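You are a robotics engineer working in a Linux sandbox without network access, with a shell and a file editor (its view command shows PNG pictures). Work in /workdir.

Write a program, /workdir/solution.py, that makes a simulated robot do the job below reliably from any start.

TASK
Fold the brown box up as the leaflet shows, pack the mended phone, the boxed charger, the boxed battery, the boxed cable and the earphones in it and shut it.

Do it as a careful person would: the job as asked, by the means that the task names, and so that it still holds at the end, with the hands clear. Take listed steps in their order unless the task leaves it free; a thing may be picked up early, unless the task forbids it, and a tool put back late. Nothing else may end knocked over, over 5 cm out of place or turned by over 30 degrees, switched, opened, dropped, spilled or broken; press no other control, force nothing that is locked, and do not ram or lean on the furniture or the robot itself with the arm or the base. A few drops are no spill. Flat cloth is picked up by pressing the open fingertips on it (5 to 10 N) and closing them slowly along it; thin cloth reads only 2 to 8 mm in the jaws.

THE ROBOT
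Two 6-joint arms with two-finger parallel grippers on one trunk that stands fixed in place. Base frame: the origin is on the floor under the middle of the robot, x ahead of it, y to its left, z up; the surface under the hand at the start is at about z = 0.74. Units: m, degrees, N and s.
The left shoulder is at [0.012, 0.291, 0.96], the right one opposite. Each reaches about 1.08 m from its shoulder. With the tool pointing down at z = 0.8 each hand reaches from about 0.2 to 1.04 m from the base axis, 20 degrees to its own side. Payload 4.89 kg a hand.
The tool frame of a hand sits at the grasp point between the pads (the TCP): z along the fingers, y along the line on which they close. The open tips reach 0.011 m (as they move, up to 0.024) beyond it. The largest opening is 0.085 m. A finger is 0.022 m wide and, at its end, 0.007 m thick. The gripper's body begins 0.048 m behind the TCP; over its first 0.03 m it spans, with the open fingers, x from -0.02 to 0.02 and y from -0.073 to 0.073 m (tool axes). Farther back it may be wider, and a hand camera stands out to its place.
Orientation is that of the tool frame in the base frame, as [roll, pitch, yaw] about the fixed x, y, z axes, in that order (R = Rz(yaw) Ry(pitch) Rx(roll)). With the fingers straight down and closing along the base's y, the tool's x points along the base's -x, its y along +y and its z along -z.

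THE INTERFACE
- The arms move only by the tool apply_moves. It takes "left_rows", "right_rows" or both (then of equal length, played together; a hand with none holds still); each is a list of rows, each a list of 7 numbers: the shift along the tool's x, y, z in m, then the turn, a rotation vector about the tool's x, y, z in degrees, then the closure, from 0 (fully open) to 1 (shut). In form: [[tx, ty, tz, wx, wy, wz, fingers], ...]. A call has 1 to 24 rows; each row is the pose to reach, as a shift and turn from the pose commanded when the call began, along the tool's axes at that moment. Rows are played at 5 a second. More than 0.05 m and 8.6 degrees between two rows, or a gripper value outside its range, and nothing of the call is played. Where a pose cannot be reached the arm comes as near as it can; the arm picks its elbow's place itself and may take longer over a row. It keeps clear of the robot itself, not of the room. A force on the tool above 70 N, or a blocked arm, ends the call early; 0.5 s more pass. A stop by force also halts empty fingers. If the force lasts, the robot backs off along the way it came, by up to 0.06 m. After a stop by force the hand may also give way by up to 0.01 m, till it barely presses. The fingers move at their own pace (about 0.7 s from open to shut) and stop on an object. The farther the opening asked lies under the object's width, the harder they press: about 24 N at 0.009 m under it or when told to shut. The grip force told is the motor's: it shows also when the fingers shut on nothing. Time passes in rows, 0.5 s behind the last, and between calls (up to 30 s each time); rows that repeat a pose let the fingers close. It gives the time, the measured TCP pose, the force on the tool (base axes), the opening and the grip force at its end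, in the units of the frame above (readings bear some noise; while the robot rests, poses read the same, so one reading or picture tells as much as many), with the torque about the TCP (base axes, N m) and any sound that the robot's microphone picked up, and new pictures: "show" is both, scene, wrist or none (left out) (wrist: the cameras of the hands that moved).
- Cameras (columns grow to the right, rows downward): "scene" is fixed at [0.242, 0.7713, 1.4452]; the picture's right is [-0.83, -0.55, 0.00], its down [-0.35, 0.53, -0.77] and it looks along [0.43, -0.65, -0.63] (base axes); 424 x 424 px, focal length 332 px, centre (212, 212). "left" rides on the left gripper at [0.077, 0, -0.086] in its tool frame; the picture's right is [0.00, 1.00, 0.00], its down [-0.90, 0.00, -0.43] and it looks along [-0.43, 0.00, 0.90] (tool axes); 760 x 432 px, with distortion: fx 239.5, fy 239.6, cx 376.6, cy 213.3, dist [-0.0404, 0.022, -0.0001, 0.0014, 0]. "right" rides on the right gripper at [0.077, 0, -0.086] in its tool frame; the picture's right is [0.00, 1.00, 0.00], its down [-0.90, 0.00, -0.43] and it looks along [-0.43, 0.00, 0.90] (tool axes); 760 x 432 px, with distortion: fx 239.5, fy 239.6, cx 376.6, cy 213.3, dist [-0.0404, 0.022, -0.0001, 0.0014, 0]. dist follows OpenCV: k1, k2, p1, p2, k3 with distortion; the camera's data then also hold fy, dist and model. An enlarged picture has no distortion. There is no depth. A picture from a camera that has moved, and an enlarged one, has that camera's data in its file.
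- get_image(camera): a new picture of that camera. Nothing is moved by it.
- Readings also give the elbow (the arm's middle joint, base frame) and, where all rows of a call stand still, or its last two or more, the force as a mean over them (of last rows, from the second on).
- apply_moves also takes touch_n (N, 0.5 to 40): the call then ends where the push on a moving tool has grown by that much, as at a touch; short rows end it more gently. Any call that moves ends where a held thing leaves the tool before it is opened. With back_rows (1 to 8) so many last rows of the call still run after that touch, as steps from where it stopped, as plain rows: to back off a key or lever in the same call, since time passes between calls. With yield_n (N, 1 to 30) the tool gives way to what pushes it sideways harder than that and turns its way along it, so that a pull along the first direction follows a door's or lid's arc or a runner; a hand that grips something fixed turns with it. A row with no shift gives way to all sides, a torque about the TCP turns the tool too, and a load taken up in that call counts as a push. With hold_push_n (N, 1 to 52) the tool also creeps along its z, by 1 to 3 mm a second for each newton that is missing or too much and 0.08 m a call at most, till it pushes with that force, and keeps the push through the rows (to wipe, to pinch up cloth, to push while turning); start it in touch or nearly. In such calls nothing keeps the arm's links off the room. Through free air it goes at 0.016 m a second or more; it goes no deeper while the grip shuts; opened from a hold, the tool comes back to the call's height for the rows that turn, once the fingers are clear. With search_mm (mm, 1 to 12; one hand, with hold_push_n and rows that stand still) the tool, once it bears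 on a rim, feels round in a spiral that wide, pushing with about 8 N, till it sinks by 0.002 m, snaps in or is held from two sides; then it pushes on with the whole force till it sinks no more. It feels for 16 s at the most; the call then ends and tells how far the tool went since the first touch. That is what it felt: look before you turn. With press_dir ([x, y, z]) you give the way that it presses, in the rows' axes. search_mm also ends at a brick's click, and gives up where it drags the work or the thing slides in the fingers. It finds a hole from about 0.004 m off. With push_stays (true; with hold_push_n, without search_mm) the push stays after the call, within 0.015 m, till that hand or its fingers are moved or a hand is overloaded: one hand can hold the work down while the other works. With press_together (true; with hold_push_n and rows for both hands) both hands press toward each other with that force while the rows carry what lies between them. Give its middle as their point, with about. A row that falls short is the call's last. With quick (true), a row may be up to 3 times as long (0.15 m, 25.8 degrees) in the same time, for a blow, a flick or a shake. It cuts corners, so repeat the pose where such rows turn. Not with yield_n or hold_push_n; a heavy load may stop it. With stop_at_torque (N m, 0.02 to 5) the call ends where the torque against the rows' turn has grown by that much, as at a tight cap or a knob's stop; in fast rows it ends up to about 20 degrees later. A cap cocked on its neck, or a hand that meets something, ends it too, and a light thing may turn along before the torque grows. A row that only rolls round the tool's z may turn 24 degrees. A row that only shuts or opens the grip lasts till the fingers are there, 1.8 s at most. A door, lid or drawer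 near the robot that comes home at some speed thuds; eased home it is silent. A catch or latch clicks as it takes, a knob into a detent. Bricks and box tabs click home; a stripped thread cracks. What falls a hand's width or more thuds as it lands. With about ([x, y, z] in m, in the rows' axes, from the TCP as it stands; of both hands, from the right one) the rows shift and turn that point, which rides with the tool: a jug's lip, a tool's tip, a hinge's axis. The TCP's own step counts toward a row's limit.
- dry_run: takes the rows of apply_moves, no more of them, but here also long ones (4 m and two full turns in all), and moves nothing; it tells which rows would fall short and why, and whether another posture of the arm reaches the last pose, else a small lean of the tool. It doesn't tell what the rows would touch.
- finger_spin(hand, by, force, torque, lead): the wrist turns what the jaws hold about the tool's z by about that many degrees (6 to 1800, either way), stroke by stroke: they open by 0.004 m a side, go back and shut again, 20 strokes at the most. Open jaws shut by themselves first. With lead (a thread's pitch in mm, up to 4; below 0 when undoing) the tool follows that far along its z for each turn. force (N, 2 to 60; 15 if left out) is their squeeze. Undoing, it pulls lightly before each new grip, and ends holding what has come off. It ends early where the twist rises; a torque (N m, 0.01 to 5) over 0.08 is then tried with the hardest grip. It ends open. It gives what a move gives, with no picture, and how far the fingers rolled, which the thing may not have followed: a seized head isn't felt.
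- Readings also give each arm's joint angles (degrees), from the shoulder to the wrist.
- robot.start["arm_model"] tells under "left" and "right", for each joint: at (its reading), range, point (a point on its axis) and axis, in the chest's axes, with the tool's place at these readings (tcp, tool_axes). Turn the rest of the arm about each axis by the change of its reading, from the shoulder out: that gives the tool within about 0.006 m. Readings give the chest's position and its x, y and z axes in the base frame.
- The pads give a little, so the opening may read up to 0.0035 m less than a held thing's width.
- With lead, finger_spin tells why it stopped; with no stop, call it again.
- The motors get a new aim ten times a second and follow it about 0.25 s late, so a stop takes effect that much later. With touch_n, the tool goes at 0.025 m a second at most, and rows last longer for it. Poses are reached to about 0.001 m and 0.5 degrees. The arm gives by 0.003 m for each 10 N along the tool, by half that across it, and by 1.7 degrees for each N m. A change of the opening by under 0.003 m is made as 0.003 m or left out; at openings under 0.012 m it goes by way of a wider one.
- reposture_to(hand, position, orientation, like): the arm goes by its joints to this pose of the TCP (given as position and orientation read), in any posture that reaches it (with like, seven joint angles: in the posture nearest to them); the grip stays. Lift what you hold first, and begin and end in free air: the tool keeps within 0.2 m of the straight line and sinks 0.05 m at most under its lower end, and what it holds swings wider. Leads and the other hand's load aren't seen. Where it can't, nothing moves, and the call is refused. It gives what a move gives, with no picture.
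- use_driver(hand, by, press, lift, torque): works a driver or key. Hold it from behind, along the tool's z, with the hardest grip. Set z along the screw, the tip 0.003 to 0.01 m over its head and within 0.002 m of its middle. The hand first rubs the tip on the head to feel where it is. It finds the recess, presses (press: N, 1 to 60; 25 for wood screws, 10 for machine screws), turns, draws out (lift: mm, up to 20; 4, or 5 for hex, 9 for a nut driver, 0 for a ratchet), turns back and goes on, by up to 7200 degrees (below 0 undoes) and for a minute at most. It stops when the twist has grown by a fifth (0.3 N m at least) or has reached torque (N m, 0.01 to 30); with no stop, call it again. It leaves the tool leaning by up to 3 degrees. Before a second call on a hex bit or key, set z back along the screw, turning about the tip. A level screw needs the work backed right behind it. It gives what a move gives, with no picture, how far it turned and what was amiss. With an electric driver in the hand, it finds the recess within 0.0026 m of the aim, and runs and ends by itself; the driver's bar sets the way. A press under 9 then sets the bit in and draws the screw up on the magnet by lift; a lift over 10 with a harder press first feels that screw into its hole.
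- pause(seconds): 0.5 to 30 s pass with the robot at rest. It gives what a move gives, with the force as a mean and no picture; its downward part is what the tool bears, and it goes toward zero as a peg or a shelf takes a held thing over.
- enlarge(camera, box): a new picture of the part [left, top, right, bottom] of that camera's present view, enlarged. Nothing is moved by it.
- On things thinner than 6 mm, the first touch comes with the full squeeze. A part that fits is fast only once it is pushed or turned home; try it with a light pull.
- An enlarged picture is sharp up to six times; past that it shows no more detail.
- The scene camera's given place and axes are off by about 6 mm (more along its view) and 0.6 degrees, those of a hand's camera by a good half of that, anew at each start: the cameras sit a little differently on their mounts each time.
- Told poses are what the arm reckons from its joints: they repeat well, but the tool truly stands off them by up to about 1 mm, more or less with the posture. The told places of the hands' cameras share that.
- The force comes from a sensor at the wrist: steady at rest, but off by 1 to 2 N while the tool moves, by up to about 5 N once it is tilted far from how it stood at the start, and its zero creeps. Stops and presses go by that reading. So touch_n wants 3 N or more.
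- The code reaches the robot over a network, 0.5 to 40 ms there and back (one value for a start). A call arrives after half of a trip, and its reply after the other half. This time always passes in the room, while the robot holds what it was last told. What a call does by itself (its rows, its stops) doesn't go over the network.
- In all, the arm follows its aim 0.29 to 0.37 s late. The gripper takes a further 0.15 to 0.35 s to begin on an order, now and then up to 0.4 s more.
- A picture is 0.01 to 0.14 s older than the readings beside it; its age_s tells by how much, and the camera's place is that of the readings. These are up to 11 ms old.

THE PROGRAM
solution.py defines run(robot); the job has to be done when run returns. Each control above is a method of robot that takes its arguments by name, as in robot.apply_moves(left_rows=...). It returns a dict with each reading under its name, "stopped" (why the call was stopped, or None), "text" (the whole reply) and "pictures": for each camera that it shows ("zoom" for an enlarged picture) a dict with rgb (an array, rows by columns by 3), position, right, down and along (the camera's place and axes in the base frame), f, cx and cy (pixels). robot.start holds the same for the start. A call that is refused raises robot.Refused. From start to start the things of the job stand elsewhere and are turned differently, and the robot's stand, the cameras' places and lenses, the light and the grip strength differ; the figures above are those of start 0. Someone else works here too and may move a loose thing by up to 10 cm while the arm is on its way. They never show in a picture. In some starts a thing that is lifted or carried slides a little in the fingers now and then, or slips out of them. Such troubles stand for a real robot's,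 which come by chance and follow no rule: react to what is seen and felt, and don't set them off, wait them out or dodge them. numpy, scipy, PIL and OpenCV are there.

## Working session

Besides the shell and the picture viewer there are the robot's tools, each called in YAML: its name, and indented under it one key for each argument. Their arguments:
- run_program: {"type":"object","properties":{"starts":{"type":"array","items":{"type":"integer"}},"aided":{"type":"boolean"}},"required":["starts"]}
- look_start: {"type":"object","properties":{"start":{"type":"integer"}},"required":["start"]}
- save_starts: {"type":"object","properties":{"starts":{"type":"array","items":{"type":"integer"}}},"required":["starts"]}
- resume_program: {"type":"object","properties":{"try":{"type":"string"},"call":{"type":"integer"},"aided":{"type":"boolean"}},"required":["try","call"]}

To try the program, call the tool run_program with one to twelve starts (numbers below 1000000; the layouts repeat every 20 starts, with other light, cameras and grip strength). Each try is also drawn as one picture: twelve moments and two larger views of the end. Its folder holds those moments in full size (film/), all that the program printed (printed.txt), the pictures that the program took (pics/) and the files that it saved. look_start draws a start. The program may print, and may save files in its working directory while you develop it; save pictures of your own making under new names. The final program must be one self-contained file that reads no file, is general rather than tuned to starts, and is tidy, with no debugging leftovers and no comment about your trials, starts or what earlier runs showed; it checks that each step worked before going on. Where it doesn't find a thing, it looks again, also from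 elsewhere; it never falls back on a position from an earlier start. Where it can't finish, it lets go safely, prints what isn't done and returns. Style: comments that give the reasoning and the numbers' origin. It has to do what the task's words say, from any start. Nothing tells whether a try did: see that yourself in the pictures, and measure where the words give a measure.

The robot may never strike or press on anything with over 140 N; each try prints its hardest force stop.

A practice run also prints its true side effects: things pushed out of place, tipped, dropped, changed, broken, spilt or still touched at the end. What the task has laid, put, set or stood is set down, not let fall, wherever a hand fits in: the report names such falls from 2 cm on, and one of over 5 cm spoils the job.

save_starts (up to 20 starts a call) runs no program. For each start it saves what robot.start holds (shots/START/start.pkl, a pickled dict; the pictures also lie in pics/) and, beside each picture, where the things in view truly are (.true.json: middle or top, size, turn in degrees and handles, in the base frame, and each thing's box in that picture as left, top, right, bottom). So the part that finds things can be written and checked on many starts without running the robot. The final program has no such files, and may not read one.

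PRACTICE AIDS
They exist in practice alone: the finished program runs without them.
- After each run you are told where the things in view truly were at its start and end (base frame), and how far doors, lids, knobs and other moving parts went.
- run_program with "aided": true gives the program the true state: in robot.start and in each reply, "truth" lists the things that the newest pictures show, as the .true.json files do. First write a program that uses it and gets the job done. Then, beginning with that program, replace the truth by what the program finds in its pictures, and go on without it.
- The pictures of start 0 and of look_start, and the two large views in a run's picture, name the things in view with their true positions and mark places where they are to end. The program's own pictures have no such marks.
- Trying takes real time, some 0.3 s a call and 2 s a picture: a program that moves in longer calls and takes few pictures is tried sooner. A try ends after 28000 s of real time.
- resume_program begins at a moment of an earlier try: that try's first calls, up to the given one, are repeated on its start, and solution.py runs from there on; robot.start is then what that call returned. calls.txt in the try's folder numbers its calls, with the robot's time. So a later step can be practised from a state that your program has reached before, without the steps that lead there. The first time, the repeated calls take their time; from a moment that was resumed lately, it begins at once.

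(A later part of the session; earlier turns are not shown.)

```bash
cd /workdir && wc -l src/*.py && cat src/a_head.py src/b_arm.py
```

```text
    69 src/a_head.py
    82 src/b_arm.py
   121 src/c_card.py
   247 src/d_view.py
   153 src/e_room.py
   155 src/f_things.py
   127 src/g_rig.py
   432 src/h_steps.py
   309 src/i_plan.py
   478 src/k_job.py
    13 src/z_run.py
  2186 total
"""Fold the brown box as its leaflet shows, pack the five things in it and shut it.

Lengths in the robot's base frame are in metres. Lengths on the box are in millimetres, in the box's
own frame: u from the front wall to the back wall, v to the left, z up, origin under the middle of the
base. Angles are in degrees; a crease reads 0 when flat and 90 when folded square.
"""
import itertools
from collections import defaultdict, namedtuple

import cv2
import numpy as np
from scipy import ndimage
from scipy.spatial import cKDTree
from scipy.spatial.transform import Rotation

X, Y, Z = np.eye(3)
HANDS = ('left', 'right')
OTHER = {'left': 'right', 'right': 'left'}
TABLE = 0.74                        # height of the bench top, from the robot's description
OPEN = 85.0                         # widest opening of the jaws, mm
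CAMERA = np.array([0.077, 0, -0.086])   # a hand camera's place, and its right, down and along, in the tool's frame
CAMERA_AXES = np.array([[0, 1, 0], [-0.903, 0, -0.43], [-0.43, 0, 0.903]]).T

Pose = namedtuple('Pose', 'p R w')  # TCP position, tool axes as columns, opening in mm


class Failed(Exception):
    """A step that could not be done."""


def unit(v):
    return v / np.linalg.norm(v, axis=-1, keepdims=True)


def turn(axis, degrees):
    return cv2.Rodrigues(unit(np.asarray(axis, float)) * np.radians(degrees))[0]


def heading(degrees):
    return np.array([np.cos(np.radians(degrees)), np.sin(np.radians(degrees)), 0.0])


def lean(toward, degrees):
    """The rotation that leans the top of an upright tool toward a level direction."""
    return turn(np.cross(Z, toward), degrees)


def upright(jaws):
    """The tool's axes with the fingers straight down, closing along a level direction."""
    return np.array([np.cross(Z, jaws), jaws, -Z]).T


def wrap(degrees):
    return (degrees + 180) % 360 - 180


def angle_between(a, b):
    return np.degrees(np.arccos(np.clip((np.trace(a.T @ b) - 1) / 2, -1, 1)))


def tip_length(w):
    """How far the fingertips reach past the TCP, in mm: the fingers swing on an arc as they close."""
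    return 9.6 + 13.8 * np.sqrt(max(0.0, 1 - (w / OPEN) ** 2))


def raised(pose, metres):
    return pose._replace(p=pose.p + Z * metres)


# ---------------------------------------------------------------------------------------------- arms

class Arm:
    """Closed-form posture of one arm (elbow up) and a hull of balls round it.

    The robot keeps clear of itself but not of the room, and its wrist stands out 0.19 m sideways from
    the tool, so poses are checked against this hull before they are used.
    """
    UPPER, FORE, WRIST, TOOL, OFFSET = 0.425, 0.392, 0.1, 0.242, 0.134   # from robot.start['arm_model']
    RADII = np.array([.056] * 4 + [.058] * 2 + [.042] * 6 + [.043] * 7 + [.042, .028]
                     + [.022] * 2 + [.017] * 2 + [.010] * 2 + [.009] * 2)
    # Between the two arms the robot itself insists on more room than that; the extra was sounded with dry_run.
    BERTH = RADII + np.repeat([.03, .012, .014, .006, 0], [4, 8, 7, 4, 6])
    LINKS, FOREARM, HAND, ALL_BUT_TIPS = slice(0, 16), slice(6, 13), slice(19, None), slice(0, -4)

    def __init__(self, start, name):
        self.base = np.array(start['chest position']) + start['arm_model'][name]['point'][0]
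        self.inward = -1.0 if name == 'left' else 1.0

    def plane(self, p, z):
        """The wrist centre, the arm plane's forward and inward directions and the fifth joint's axis."""
        wrist = p - self.TOOL * z
        d = wrist - self.base
        far = np.maximum(np.hypot(d[..., 0], d[..., 1]), self.OFFSET)
        swing = np.arctan2(d[..., 1], d[..., 0]) - self.inward * np.arcsin(self.OFFSET / far)
        ahead = np.stack([np.cos(swing), np.sin(swing), 0 * swing], -1)
        left = np.cross(Z, ahead)
        return wrist, ahead, self.inward * left, unit(np.cross(z, left))

    def roll(self, p, R):
        """The last joint's angle: 0 with the camera toward the arm."""
        axis, x, z = self.plane(p, R[..., 2])[3], R[..., 0], R[..., 2]
        return np.degrees(np.arctan2((np.cross(-axis, x) * z).sum(-1), (-axis * x).sum(-1)))

    def hull(self, poses):
        """Ball centres for each pose, and by how much (m) each pose lies inside the arm's own limits."""
        p, R = np.array([q.p for q in poses]), np.array([q.R for q in poses])
        half = np.array([[q.w / 2000] for q in poses])
        y, z = R[..., 1], R[..., 2]
        wrist, ahead, inward, axis = self.plane(p, z)
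        d = wrist - self.WRIST * axis - self.base
        out, up = (d * ahead).sum(-1), d[:, 2]
        span = np.hypot(out, up)
        rise = np.arctan2(up, out) + np.arccos(np.clip(
            (self.UPPER ** 2 + span ** 2 - self.FORE ** 2) / (2 * self.UPPER * span), -1, 1))
        elbow = self.base + self.UPPER * (np.cos(rise)[:, None] * ahead + np.sin(rise)[:, None] * Z)
        end = self.base + out[:, None] * ahead + up[:, None] * Z
        balls = [self.base + k * (elbow - self.base) + 0.138 * inward for k in (0.4, 0.6, 0.8, 1.0)]
        balls += [elbow + k * inward for k in (0.027, 0.085)]
        balls += [elbow + k * (end - elbow) + 0.007 * inward for k in np.arange(1, 7) / 7]
        balls += [end + k * inward for k in (-0.013, 0.035, 0.085, 0.134)]
        balls += [wrist - 0.05 * axis, wrist - 0.015 * z, wrist + 0.06 * z, p - 0.095 * z]
        balls += [p + R @ CAMERA - 0.006 * z]
        tip = p + z * [[tip_length(q.w) / 1000] for q in poses]
        for back, wide in ((0.088, 0.028 + half / 2), (0.058, 0.016 + half), (0.03, 0.004 + half), (0.009, 0.002 + half)):
            balls += [tip - back * z + wide * y, tip - back * z - wide * y]
        balls = np.stack(balls, 1)
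        own = gaps(balls[:, self.HAND], balls[:, self.FOREARM], self.RADII[self.HAND], self.RADII[self.FOREARM])
        # The elbow stays 15 degrees short of straight and the last joint 10 degrees short of its stops.
        return balls, np.min([0.81 - span, span - 0.2, (165 - abs(self.roll(p, R))) / 1000, own], 0)

    def line(self, a, b):
        """Poses from a to b, one per row, that take the last joint the way round that it can go."""
        rolls = self.roll(a.p, a.R), self.roll(b.p, b.R)
        count = 1
        while True:
            k = np.arange(count + 1)[:, None] / count
            p, z = a.p + k * (b.p - a.p), unit(a.R[:, 2] + k * (b.R[:, 2] - a.R[:, 2]))
            axis, roll = self.plane(p, z)[3], np.radians(rolls[0] + k * (rolls[1] - rolls[0]))
            x = -axis * np.cos(roll) - np.cross(z, axis) * np.sin(roll)
            R = np.stack([x, np.cross(z, x), z], -1)
            if np.linalg.norm(p[1] - p[0]) <= 0.04 and max(map(angle_between, R, R[1:])) <= 7.5:
                return [Pose(pi, Ri, b.w) for pi, Ri in zip(p[1:], R[1:])]
            count += 1 + count // 8


def gaps(a, b, radii_a=Arm.BERTH, radii_b=Arm.BERTH):
    """The narrowest gap between two sets of balls, by default the two arms; leading axes broadcast."""
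    d = np.linalg.norm(a[..., :, None, :] - b[..., None, :, :], axis=-1)
    return (d - radii_a[:, None] - radii_b).min((-1, -2))
```

```bash
cd /workdir && cat src/g_rig.py src/i_plan.py
```

```text
# ---------------------------------------------------------------------------------------------- moving

class Rig:
    """The robot's two hands, driven by poses in the base frame."""

    def __init__(self, robot):
        self.robot, self.readings = robot, dict(robot.start)
        self.arms = {hand: Arm(robot.start, hand) for hand in HANDS}
        self.mounts = {camera: np.zeros(6) for camera in HANDS + ('scene',)}
        self.at = {hand: self.measured(hand) for hand in HANDS}   # the poses last commanded
        self.adrift = set()    # hands whose command has crept in a push, by an amount that is not told
        self.sounds = ''

    def note(self, reply):
        self.readings.update(reply)
        self.sounds += str(reply.get('heard') or '')
        return reply

    def measured(self, hand):
        R = Rotation.from_euler('xyz', self.readings[hand + '_orientation'], degrees=True).as_matrix()
        return Pose(np.array(self.readings[hand + '_position']), R, min(self.width(hand), OPEN))

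    def width(self, hand):
        return 1000 * self.readings[hand + '_grip_width']

    def force(self, hand):
        return np.array(self.readings[hand + '_ft_force'])

    def balls(self, hand):
        return self.arms[hand].hull([self.at[hand]])[0][0]

    def view(self, camera, picture=None):
        if picture is None:
            picture = self.note(self.robot.get_image(camera=camera))['pictures'][camera]
        view = View(picture, camera, self.mounts)
        for hand in HANDS:
            shown = Arm.LINKS if hand == camera else slice(None)
            view.hide(self.balls(hand)[shown], Arm.RADII[shown])
        return view

    def wait(self, seconds):
        self.note(self.robot.pause(seconds=seconds))

    def play(self, paths, step=0.04, rest=0, **options):
        """Take each hand through its poses, by at most step (m) a row, then stand for rest rows.

        Returns why the robot stopped early, or None.
        """
        rows = {hand: [self.at[hand]] for hand in paths}
        for goals in zip(*paths.values()):
            legs = [(rows[hand][-1], goal) for hand, goal in zip(paths, goals)]
            count = int(np.ceil(max(max(np.linalg.norm(b.p - a.p) / step, angle_between(a.R, b.R) / 8, 1)
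                                    for a, b in legs) - 1e-6))
            for hand, (a, b) in zip(paths, legs):
                spin = Rotation.from_matrix(a.R.T @ b.R).as_rotvec()
                rows[hand] += [Pose(a.p + (b.p - a.p) * k, a.R @ cv2.Rodrigues(spin * k)[0], b.w)
                               for k in np.arange(1, count + 1) / count]
        rows = {hand: poses[1:] + poses[-1:] * rest for hand, poses in rows.items()}
        for first in range(0, len(next(iter(rows.values()))), 24):
            batch = {hand: poses[first:first + 24] for hand, poses in rows.items()}
            try:
                stopped = self.note(self.robot.apply_moves(
                    **{hand + '_rows': [self.row(hand, pose) for pose in poses] for hand, poses in batch.items()},
                    **options))['stopped']
            except self.robot.Refused as refusal:
                raise Failed(f'a move was refused: {refusal}')
            for hand, poses in batch.items():
                goal, now, force = poses[-1], self.measured(hand), self.force(hand)
                if 'hold_push_n' in options:
                    # The command lies deeper than the tool by the arm's give: 0.3 mm/N along it, 0.2 across.
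                    goal = goal._replace(p=now.p - now.R @ ([2e-4, 2e-4, 3e-4] * (force @ now.R)))
                    self.adrift.add(hand)
                elif stopped or (hand in self.adrift and rest and np.linalg.norm(force) < 4):
                    goal = now._replace(w=goal.w)
                    self.adrift.discard(hand)
                elif hand not in self.adrift and np.linalg.norm(now.p - goal.p) > 0.006 + 0.0004 * np.linalg.norm(force):
                    goal, stopped = now._replace(w=goal.w), 'the arm fell short of its pose'
                self.at[hand] = goal
            if stopped:
                return stopped
        return None

    def row(self, hand, pose):
        p, R, _ = self.at[hand]
        spin = np.degrees(Rotation.from_matrix(R.T @ pose.R).as_rotvec())
        return [float(value) for value in (*((pose.p - p) @ R), *spin, 1 - pose.w / OPEN)]

    def move(self, hand, *poses, **options):
        """A move that nothing is expected to stop."""
        stopped = self.play({hand: poses}, **options)
        if stopped:
            raise Failed(f'the {hand} hand was stopped: {stopped}')

    def touch(self, hand, pose, newtons=3, step=0.002):
        """Go slowly toward a pose; tells whether something was touched on the way."""
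        return self.play({hand: [pose]}, step, touch_n=newtons) is not None

    def push(self, hand, way, newtons, rows=6):
        """Creep along a direction of the base frame until the tool pushes that hard, and keep pushing."""
        self.play({hand: [self.at[hand]]}, rest=rows, hold_push_n=newtons, push_stays=True,
                  press_dir=[float(value) for value in way @ self.at[hand].R])

    def squeeze(self, hand, pose, **options):
        """A move with card between the jaws. Card that gives way reads as lost, so such a stop is gone past."""
        for _ in range(4):
            stopped = self.play({hand: [pose]}, **options)
            if not stopped:
                return
            if 'held thing' not in stopped:
                raise Failed(f'the {hand} hand was stopped: {stopped}')

    def grip(self, hand, w):
        self.squeeze(hand, self.at[hand]._replace(w=w), rest=3)


def aimed(eye, target, side):
    """The open hand with its camera at eye, on the given level side of the tool, looking at the target.

    The target shows 12 degrees above the middle of the picture, clear of the fingers.
    """
    sight = unit(target - eye)
    y = unit(np.cross(sight, side))
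    z = turn(y, 13) @ sight
    R = np.array([np.cross(y, z), y, z]).T
    return Pose(eye - R @ CAMERA, R, OPEN)


# ---------------------------------------------------------------------------------------------- planning

Plan = namedtuple('Plan', 'score hand variant pin')   # pin: the other hand's spot and tool axes in the box's frame
Transfer = namedtuple('Transfer', 'score hand hold spare tilt slot')
ENOUGH = 0.03   # gaps wider than this are all equally good, m
SHUN = 0.01     # how much narrower a gap is put up with so as not to repeat a failure, m

PIN_AXES = [(slope, lean(heading(way), slope) @ upright(heading(way + spin)))
            for slope in (25, 38, 50) for way in range(0, 360, 45) for spin in (90, -90, 0, 180)]

# Three cartons lie in a row along the front wall, the phone and the fourth carton along the back wall, with room for
# the fingers between the rows. Slots are (u, v, turn); things are carried 2 cm over the walls.
PHONE_SLOTS = [(46, v, spin) for v in (-38, 38) for spin in (90, 270)]
CARTON_SLOTS = [(-18, v, spin) for v in (-65, 0, 65) for spin in (90, 270)] + [
    (u, v, spin) for u in (42, 48) for v in (-50, -44, 44, 50) for spin in (0, 90, 180, 270)]
CARRY = 0.066


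def pinning(box, pin, z=CARD + 4):
    (u, v), R = pin
    return box.pose([u, v, z], R)


class Planner:
    """Chooses hands, tool attitudes, routes and places for the box that keep clear of everything."""

    def __init__(self, arms, room):
        self.arms, self.room, self.pins = arms, room, {}

    def check(self, hand, poses, clutter=True):
        """The hulls, and each pose's margin to the arm's limits and the room; below zero is of no use."""
        balls, margin = self.arms[hand].hull(poses)
        return balls, np.minimum(margin, self.room.gap(balls, clutter))

    def follow(self, hand, poses, clutter=True):
        """The same for poses to be gone through without letting go: one margin for all."""
        balls, margin = self.check(hand, poses, clutter)
        rolls = self.arms[hand].roll(np.array([q.p for q in poses]), np.array([q.R for q in poses]))
        return balls, margin.min() if len(poses) < 2 or abs(np.diff(rolls)).max() < 170 else -1.0

    @staticmethod
    def standing(points, *boxes):
        """How far each point is from the card that stands up."""
        tree = cKDTree(np.vstack([*(box.skin() for box in boxes), [0, 0, -1]]))
        return np.minimum(tree.query(points, distance_upper_bound=0.15)[0], 0.15) - CARD / 2000

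    def card_gap(self, balls, *boxes, part=slice(None)):
        return (self.standing(balls[..., part, :], *boxes) - Arm.RADII[part]).min(-1)

    def pin_choices(self, step, box):
        """The pinning poses that clear the card all through a step, with their leans. They hold wherever the box is."""
        key = (step.name, tuple(round(box[name] / 20) for name in PANELS))
        if key not in self.pins:
            pins = [(slope, (spot, R)) for slope, R in PIN_AXES for spot in step.spots]
            balls = self.arms['left'].hull([pinning(box, pin) for _, pin in pins])[0]
            gap = self.card_gap(balls, box, *map(box.but, [*step.passing, step.result]), part=Arm.HAND)
            self.pins[key] = [(slope, pin) for (slope, pin), fits in zip(pins, gap > 0.006) if fits]
        return self.pins[key]

    def pins_in_reach(self, step, box, hand, pinned):
        """Those of them that this hand can take: the pins, their costs, hulls and margins. Staying put costs least."""
        choices = list(self.pin_choices(step, box))
        if pinned and pinned[0] == hand and any(
                spot == pinned[1][0] and R is pinned[1][1] for _, (spot, R) in choices):
            choices.append((-5, pinned[1]))
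        hulls, margins = self.check(hand, [pinning(box, pin) for _, pin in choices])
        margins = np.minimum(margins, self.check(hand, [pinning(box, pin, 75) for _, pin in choices])[1])
        fits = np.flatnonzero(margins > 0)
        return ([choices[k][1] for k in fits], np.array([0.00025 * (choices[k][0] - 25) for k in fits]),
                hulls[fits], margins[fits])

    def plan(self, step, box, pinned=None, failed=(), first=False):
        """The best way to make a step, or None.

        pinned: the hand and the pin that are in place already; failed: plans that came to nothing, whose like is
        shunned; first: any plan with room to spare will do.
        """
        if not step.supported(box, self.room):
            return None
        if step.spots is None:
            return self.plan_both(step, box, failed)
        options = []
        for hand, (rank, variant) in itertools.product(HANDS, enumerate(step.variants)):
            balls, margin = self.follow(hand, step.keys(box, variant))
            cost = 0.001 * rank + sum(SHUN for plan in failed if plan.hand == hand and plan.variant is variant)
            if margin > 0:
                options.append((min(margin, ENOUGH), cost, hand, variant, balls))
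        best, reachable = None, {}
        for margin, cost, hand, variant, balls in sorted(options, key=lambda option: option[1] - option[0]):
            other = OTHER[hand]
            if best and margin - cost + 0.008 * bool(pinned and pinned[0] == other) <= best.score:
                continue
            if other not in reachable:
                reachable[other] = self.pins_in_reach(step, box, other, pinned)
            pins, costs, hulls, margins = reachable[other]
            if not pins:
                continue
            for radius in np.unique(Arm.BERTH.round(2)):
                alike = Arm.BERTH.round(2) == radius
                near = cKDTree(balls[:, alike].reshape(-1, 3)).query(hulls, distance_upper_bound=0.22)[0]
                margins = np.minimum(margins, (near - Arm.BERTH).min(1) - Arm.BERTH[alike].max())
            askew = {spot: step.askew(variant, spot) for spot in step.spots}
            skews = np.array([askew[spot] for spot, _ in pins])
            shunned = [sum(SHUN for plan in failed if plan.hand == hand and plan.pin[1] is R) for _, R in pins]
            scores = np.minimum(margins, margin) - cost - costs - shunned - 0.04 * np.maximum(skews - 0.1, 0)
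            usable = (margins > 0) & (skews < 0.3)
            k = np.argmax(np.where(usable, scores + 0.01 * np.minimum(margins, 0.06), -1))
            if usable[k] and (best is None or scores[k] > best.score):
                best = Plan(scores[k], hand, variant, pins[k])
                if first and best.score > 0.008:
                    break
        return best

    def plan_both(self, step, box, failed):
        plans = []
        for rank, variant in enumerate(step.variants):
            keys = step.keys(box, variant)
            (left, one), (right, two) = (self.follow(hand, [key[hand] for key in keys]) for hand in HANDS)
            margin = min(one, two, gaps(left, right).min(), ENOUGH)
            cost = 0.001 * rank + sum(SHUN for plan in failed if plan.variant is variant)
            if margin > 0:
                plans.append(Plan(margin - cost, None, variant, None))
        return max(plans, key=lambda plan: plan.score, default=None)

    def route(self, hand, a, b, others, box, load=None):
        """Poses from a to b that keep clear of the room, the other arm and the box, or None.

        load: points of a held thing, in the tool's frame. It is taken round the lid rather than high over it.
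        """
        arm = self.arms[hand]

        def margins(poses):
            balls, margin = self.check(hand, poses)
            found = [margin, gaps(balls, others), self.card_gap(balls, box)]
            if load is not None:
                found.append(self.standing(np.array([q.p + load @ q.R.T for q in poses]), box).min(1))
            return np.min(found, 0)

        needed = min(0.012, *(margins([a, b]) - 0.004))
        ways = [(vias, height) for vias in ([], [self.rest(hand, box)])
                for height in (0, TABLE + 0.14, TABLE + 0.2, TABLE + 0.27)]
        if load is not None:
            line = arm.line(a, b)
            half = line[len(line) // 2]
            ways[1:1] = [([half._replace(p=half.p + far * heading(way))], 0)
                         for far in (0.05, 0.1, 0.16) for way in range(0, 360, 45)]
        for vias, height in ways:
            stops = [a] + [raised(q, height - q.p[2]) if q.p[2] < height else q for q in [a, *vias, b]] + [b]
            path = [pose._replace(w=b.w) for one, two in zip(stops, stops[1:]) if one is not two
                    for pose in arm.line(one, two)]
            if margins(path).min() >= needed:
                return path
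        return None

    def transfer(self, thing, things, box, waiting, held=None):
        """The best hand, hold and slot for packing a thing, or None.

        things: all the others; waiting: each arm's hull at rest; held: the hand and hold, if it is picked up already.
        """
        slots = [slot for slot in (PHONE_SLOTS if thing.size[0] > 100 else CARTON_SLOTS)
                 if all(other.distance(thing.put(box, slot).sole()).min() > 0.004 for other in things)]

        def margins(hand, poses):
            """For coming straight down to each pose. The gaps round the fingers are small, and count threefold."""
            balls, margin = self.check(hand, [raised(pose, up) for pose in poses for up in (0, 0.013, 0.026, 0.04, CARRY)],
                                       clutter=False)
            near = [(other.distance(balls[:, Arm.HAND]) - Arm.RADII[Arm.HAND]).min(1) for other in things]
            margin = np.min([margin, gaps(balls, waiting[OTHER[hand]]),
                             3 * np.min([self.card_gap(balls, box), *near], 0) - 0.004], 0)
            return np.minimum(margin.reshape(len(poses), -1).min(1), 0.02)

        holds = [(across, flip, slope, clear) for across in (1, 0) if thing.size[across] < 60 for flip in (1, -1)
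                 for slope in (0, 12, -12, 24, -24, 34, -34, 44, -44) for clear in (4, thing.size[2] - 10)]
        best = None
        for hand, hold in [held] if held else itertools.product(HANDS, holds):
            # Next to the wall the arm may need the hand tilted a little, though the pads then sit askew.
            takes = [(spare, tilt) for spare in (20, 12) for tilt in ((0, 5, -5, 9, -9) if hold[3] == 4 else (0,))]
            room = margins(hand, [thing.gripped(hold, *take) for take in takes]) if not held else np.full(len(takes), 0.02)
            costs = np.array([0.0005 * (20 - spare) + 0.0012 * abs(tilt) for spare, tilt in takes])
            k = np.argmax(np.where(room > 0, room - costs, -1))
            if room[k] <= 0 or not slots:
                continue
            start, ends = thing.gripped(hold, 0), [thing.put(box, slot).gripped(hold, 8) for slot in slots]
            for slot, end, placing in zip(slots, ends, margins(hand, ends)):
                twist = abs(self.arms[hand].roll(*end[:2]) - self.arms[hand].roll(*start[:2]))
                score = (min(room[k], placing) + 0.2 * (room[k] + placing) - costs[k] - 0.0005 * hold[3]
                         - 0.0002 * abs(hold[2]) + 0.004 * hold[0] - twist / 60000 - 0.0001 * slot[0] * (thing.size[0] < 100))
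                if placing > 0 and (best is None or score > best.score):
                    best = Transfer(score, hand, hold, *takes[k], slot)
        return best

    def rest(self, hand, box):
        """Where a hand waits: high, drawn in and away from the box."""
        arm = self.arms[hand]
        poses = [Pose(arm.base + 0.4 * heading(way) + Z * 0.08, upright(heading(way + 90)), OPEN)
                 for way in range(-40, 41, 10)]
        away = np.array([np.linalg.norm((q.p - box.world([40, 0, 0]))[:2]) for q in poses])
        return poses[np.argmax(np.minimum(away, 0.4) + 10 * np.minimum(self.check(hand, poses)[1], ENOUGH)
                               - 0.002 * abs(np.arange(-4, 5) - 2 * arm.inward))]

    def viewpoints(self, hand, others, box, eye, target, points, roll, leeway, taken=()):
        """Camera poses near eye that look at the target: first those that show most points, at about that roll,
        and that lie 0.1 m or more from the places already taken.
        """
        arm = self.arms[hand]
        home = unit((arm.base - eye) * [1, 1, 0])
        asides = [home * k for k in (0, 0.06, 0.13, 0.22, 0.32)] + [np.cross(Z, home) * k for k in (-0.07, 0.07)]
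        options = [(aside, aimed(eye + aside, target, heading(way))) for aside in asides for way in range(0, 360, 30)]
        balls, margins = self.check(hand, [pose for _, pose in options])
        margins = np.min([margins, gaps(balls, others), self.card_gap(balls, box)], 0)
        scored = []
        for (aside, pose), margin in zip(options, margins):
            if margin > 0.012:
                lens = pose.p + pose.R @ CAMERA
                rays = unit(points - lens)
                x, y, z = (rays @ pose.R @ CAMERA_AXES).T
                # The picture's limits and the open fingers in it, as slopes off the camera's axis.
                shown = (abs(x) < 1.4 * z) & (y > -0.83 * z) & (y < np.where(abs(x) < 0.3 * z, 0.55, 0.12) * z)
                ahead = rays @ (others - lens).T
                beside = np.sum((others - lens) ** 2, 1) - ahead ** 2
                shown &= ~((beside < Arm.RADII ** 2) & (ahead > 0)).any(1)
                cost = 1.5 * np.linalg.norm(aside) + abs(arm.roll(pose.p, pose.R) - roll) / leeway
                cost += sum(10 * max(0, 0.1 - np.linalg.norm(lens - place)) for place in taken)
                scored.append((shown.mean() - cost, pose))
        return [pose for _, pose in sorted(scored, key=lambda entry: -entry[0])]

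    def pressing(self, step, box):
        """The hand and the tool's axes, in the box's frame, for pressing the lid home."""
        options = [(hand, R, min(self.follow(hand, [step.press(box, R, lid) for lid in (45, 90)])[1], ENOUGH)
                    - slope / 3000) for hand in HANDS for slope, R in [(0, upright(X)), (0, upright(Y))] + PIN_AXES[:32]
                   if R[0, 2] >= -0.01]
        return max(options, key=lambda option: option[2])[:2]

    def workable(self, step, box, quick=False):
        """Whether a step can be made with 8 mm to spare; the quick test leaves the pinning hand out."""
        if quick and step.spots is not None:
            return step.supported(box, self.room) and any(
                self.follow(hand, step.keys(box, variant))[1] > 0.01 for hand in HANDS for variant in step.variants)
        plan = self.plan(step, box, first=True)
        return plan is not None and plan.score > 0.008

    def all_workable(self, box, steps, order=None):
        """The same for steps made one after the other. What fails moves to the front of order, for the next test."""
        states = list(itertools.accumulate((step.result for step in steps), Box.but, initial=box))
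        order = order or list(range(len(steps)))
        for quick in (True, False):
            for k in order:
                if not self.workable(steps[k], states[k], quick):
                    order.insert(0, order.pop(order.index(k)))
                    return False
        return True

    def relocation(self, box, steps, reach):
        """The nearest place at which all these steps can be made, and how to get the box there; or None.

        By an upright side the box can be turned as well. A flat blank follows dragging fingertips, but not round.
        """
        by_side = max(box['left side'], box['right side']) > 75
        middle = box.world([68, 0, 0])
        shifts = np.arange(-0.24, 0.241, 0.02)
        tries = sorted((np.hypot(dx, dy) + abs(spin) * 0.002, dx, dy, spin)
                       for dx in shifts for dy in shifts for spin in (range(-120, 121, 10) if by_side else [0]))
        order = list(range(len(steps)))
        for _, dx, dy, spin in itertools.takewhile(lambda entry: entry[0] <= reach, tries[1:]):
            x, y, _ = centre = middle + [dx, dy, 0] - 0.068 * heading(box['yaw'] + spin)
            goal = box.but({'x': x, 'y': y, 'yaw': box['yaw'] + spin})
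            if self.room.depth(centre) > 0.11 and self.room.box_gap(goal) > 0.015 \
                    and self.all_workable(goal, steps, order):
                found = self.slide(box, goal, by_side)
                if found:
                    return goal, *found, by_side
        return None

    def slide(self, box, goal, by_side):
        """A hand and its poses to slide the box to the goal, or None."""
        floor = min(0.008, self.room.box_gap(box) - 0.004)

        def between(a, b):
            start, end = a.world([68, 0, 0]), b.world([68, 0, 0])
            count = 2 + int(np.linalg.norm(end - start) / 0.015 + abs(b['yaw'] - a['yaw']) / 4)
            for k in np.linspace(0, 1, count)[1:]:
                yaw = a['yaw'] + k * (b['yaw'] - a['yaw'])
                x, y, _ = start + k * (end - start) - 0.068 * heading(yaw)
                yield a.but({'x': x, 'y': y, 'yaw': yaw})

        if by_side:
            holds = [(slope, ([0, side * 111.5, 30], lean(X, slope) @ upright(flip * Y), 0.0))
                     for side in (1, -1) for flip in (1, -1) for slope in (0, 25, -25) if box[named(side, 'side')] > 75]
        else:
            holds = [(0, ([68, 0, CARD], upright(jaws), OPEN)) for jaws in (X, -X, Y, -Y)]
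        half = box.but({key: (box[key] + goal[key]) / 2 for key in ('x', 'y', 'yaw')})
        detours = [half.but({'x': half['x'] + far * h[0], 'y': half['y'] + far * h[1]})
                   for far in (0.05, 0.1) for h in map(heading, range(0, 360, 45))]
        for stops in [[box, goal]] + [[box, via, goal] for via in detours]:
            way = [box] + [place for a, b in zip(stops, stops[1:]) for place in between(a, b)]
            if min(map(self.room.box_gap, way)) < floor:
                continue
            best = None
            for hand, (slope, hold) in itertools.product(HANDS, holds):
                poses = [place.pose(*hold) for place in way]
                margin = self.follow(hand, [raised(poses[0], 0.06), *poses, raised(poses[-1], 0.06)])[1]
                score = min(margin, ENOUGH) - abs(slope) / 3000
                if margin > 0.003 and (best is None or score > best[0]):
                    best = (score, hand, poses)
            if best:
                return best[1:]
        return None
```

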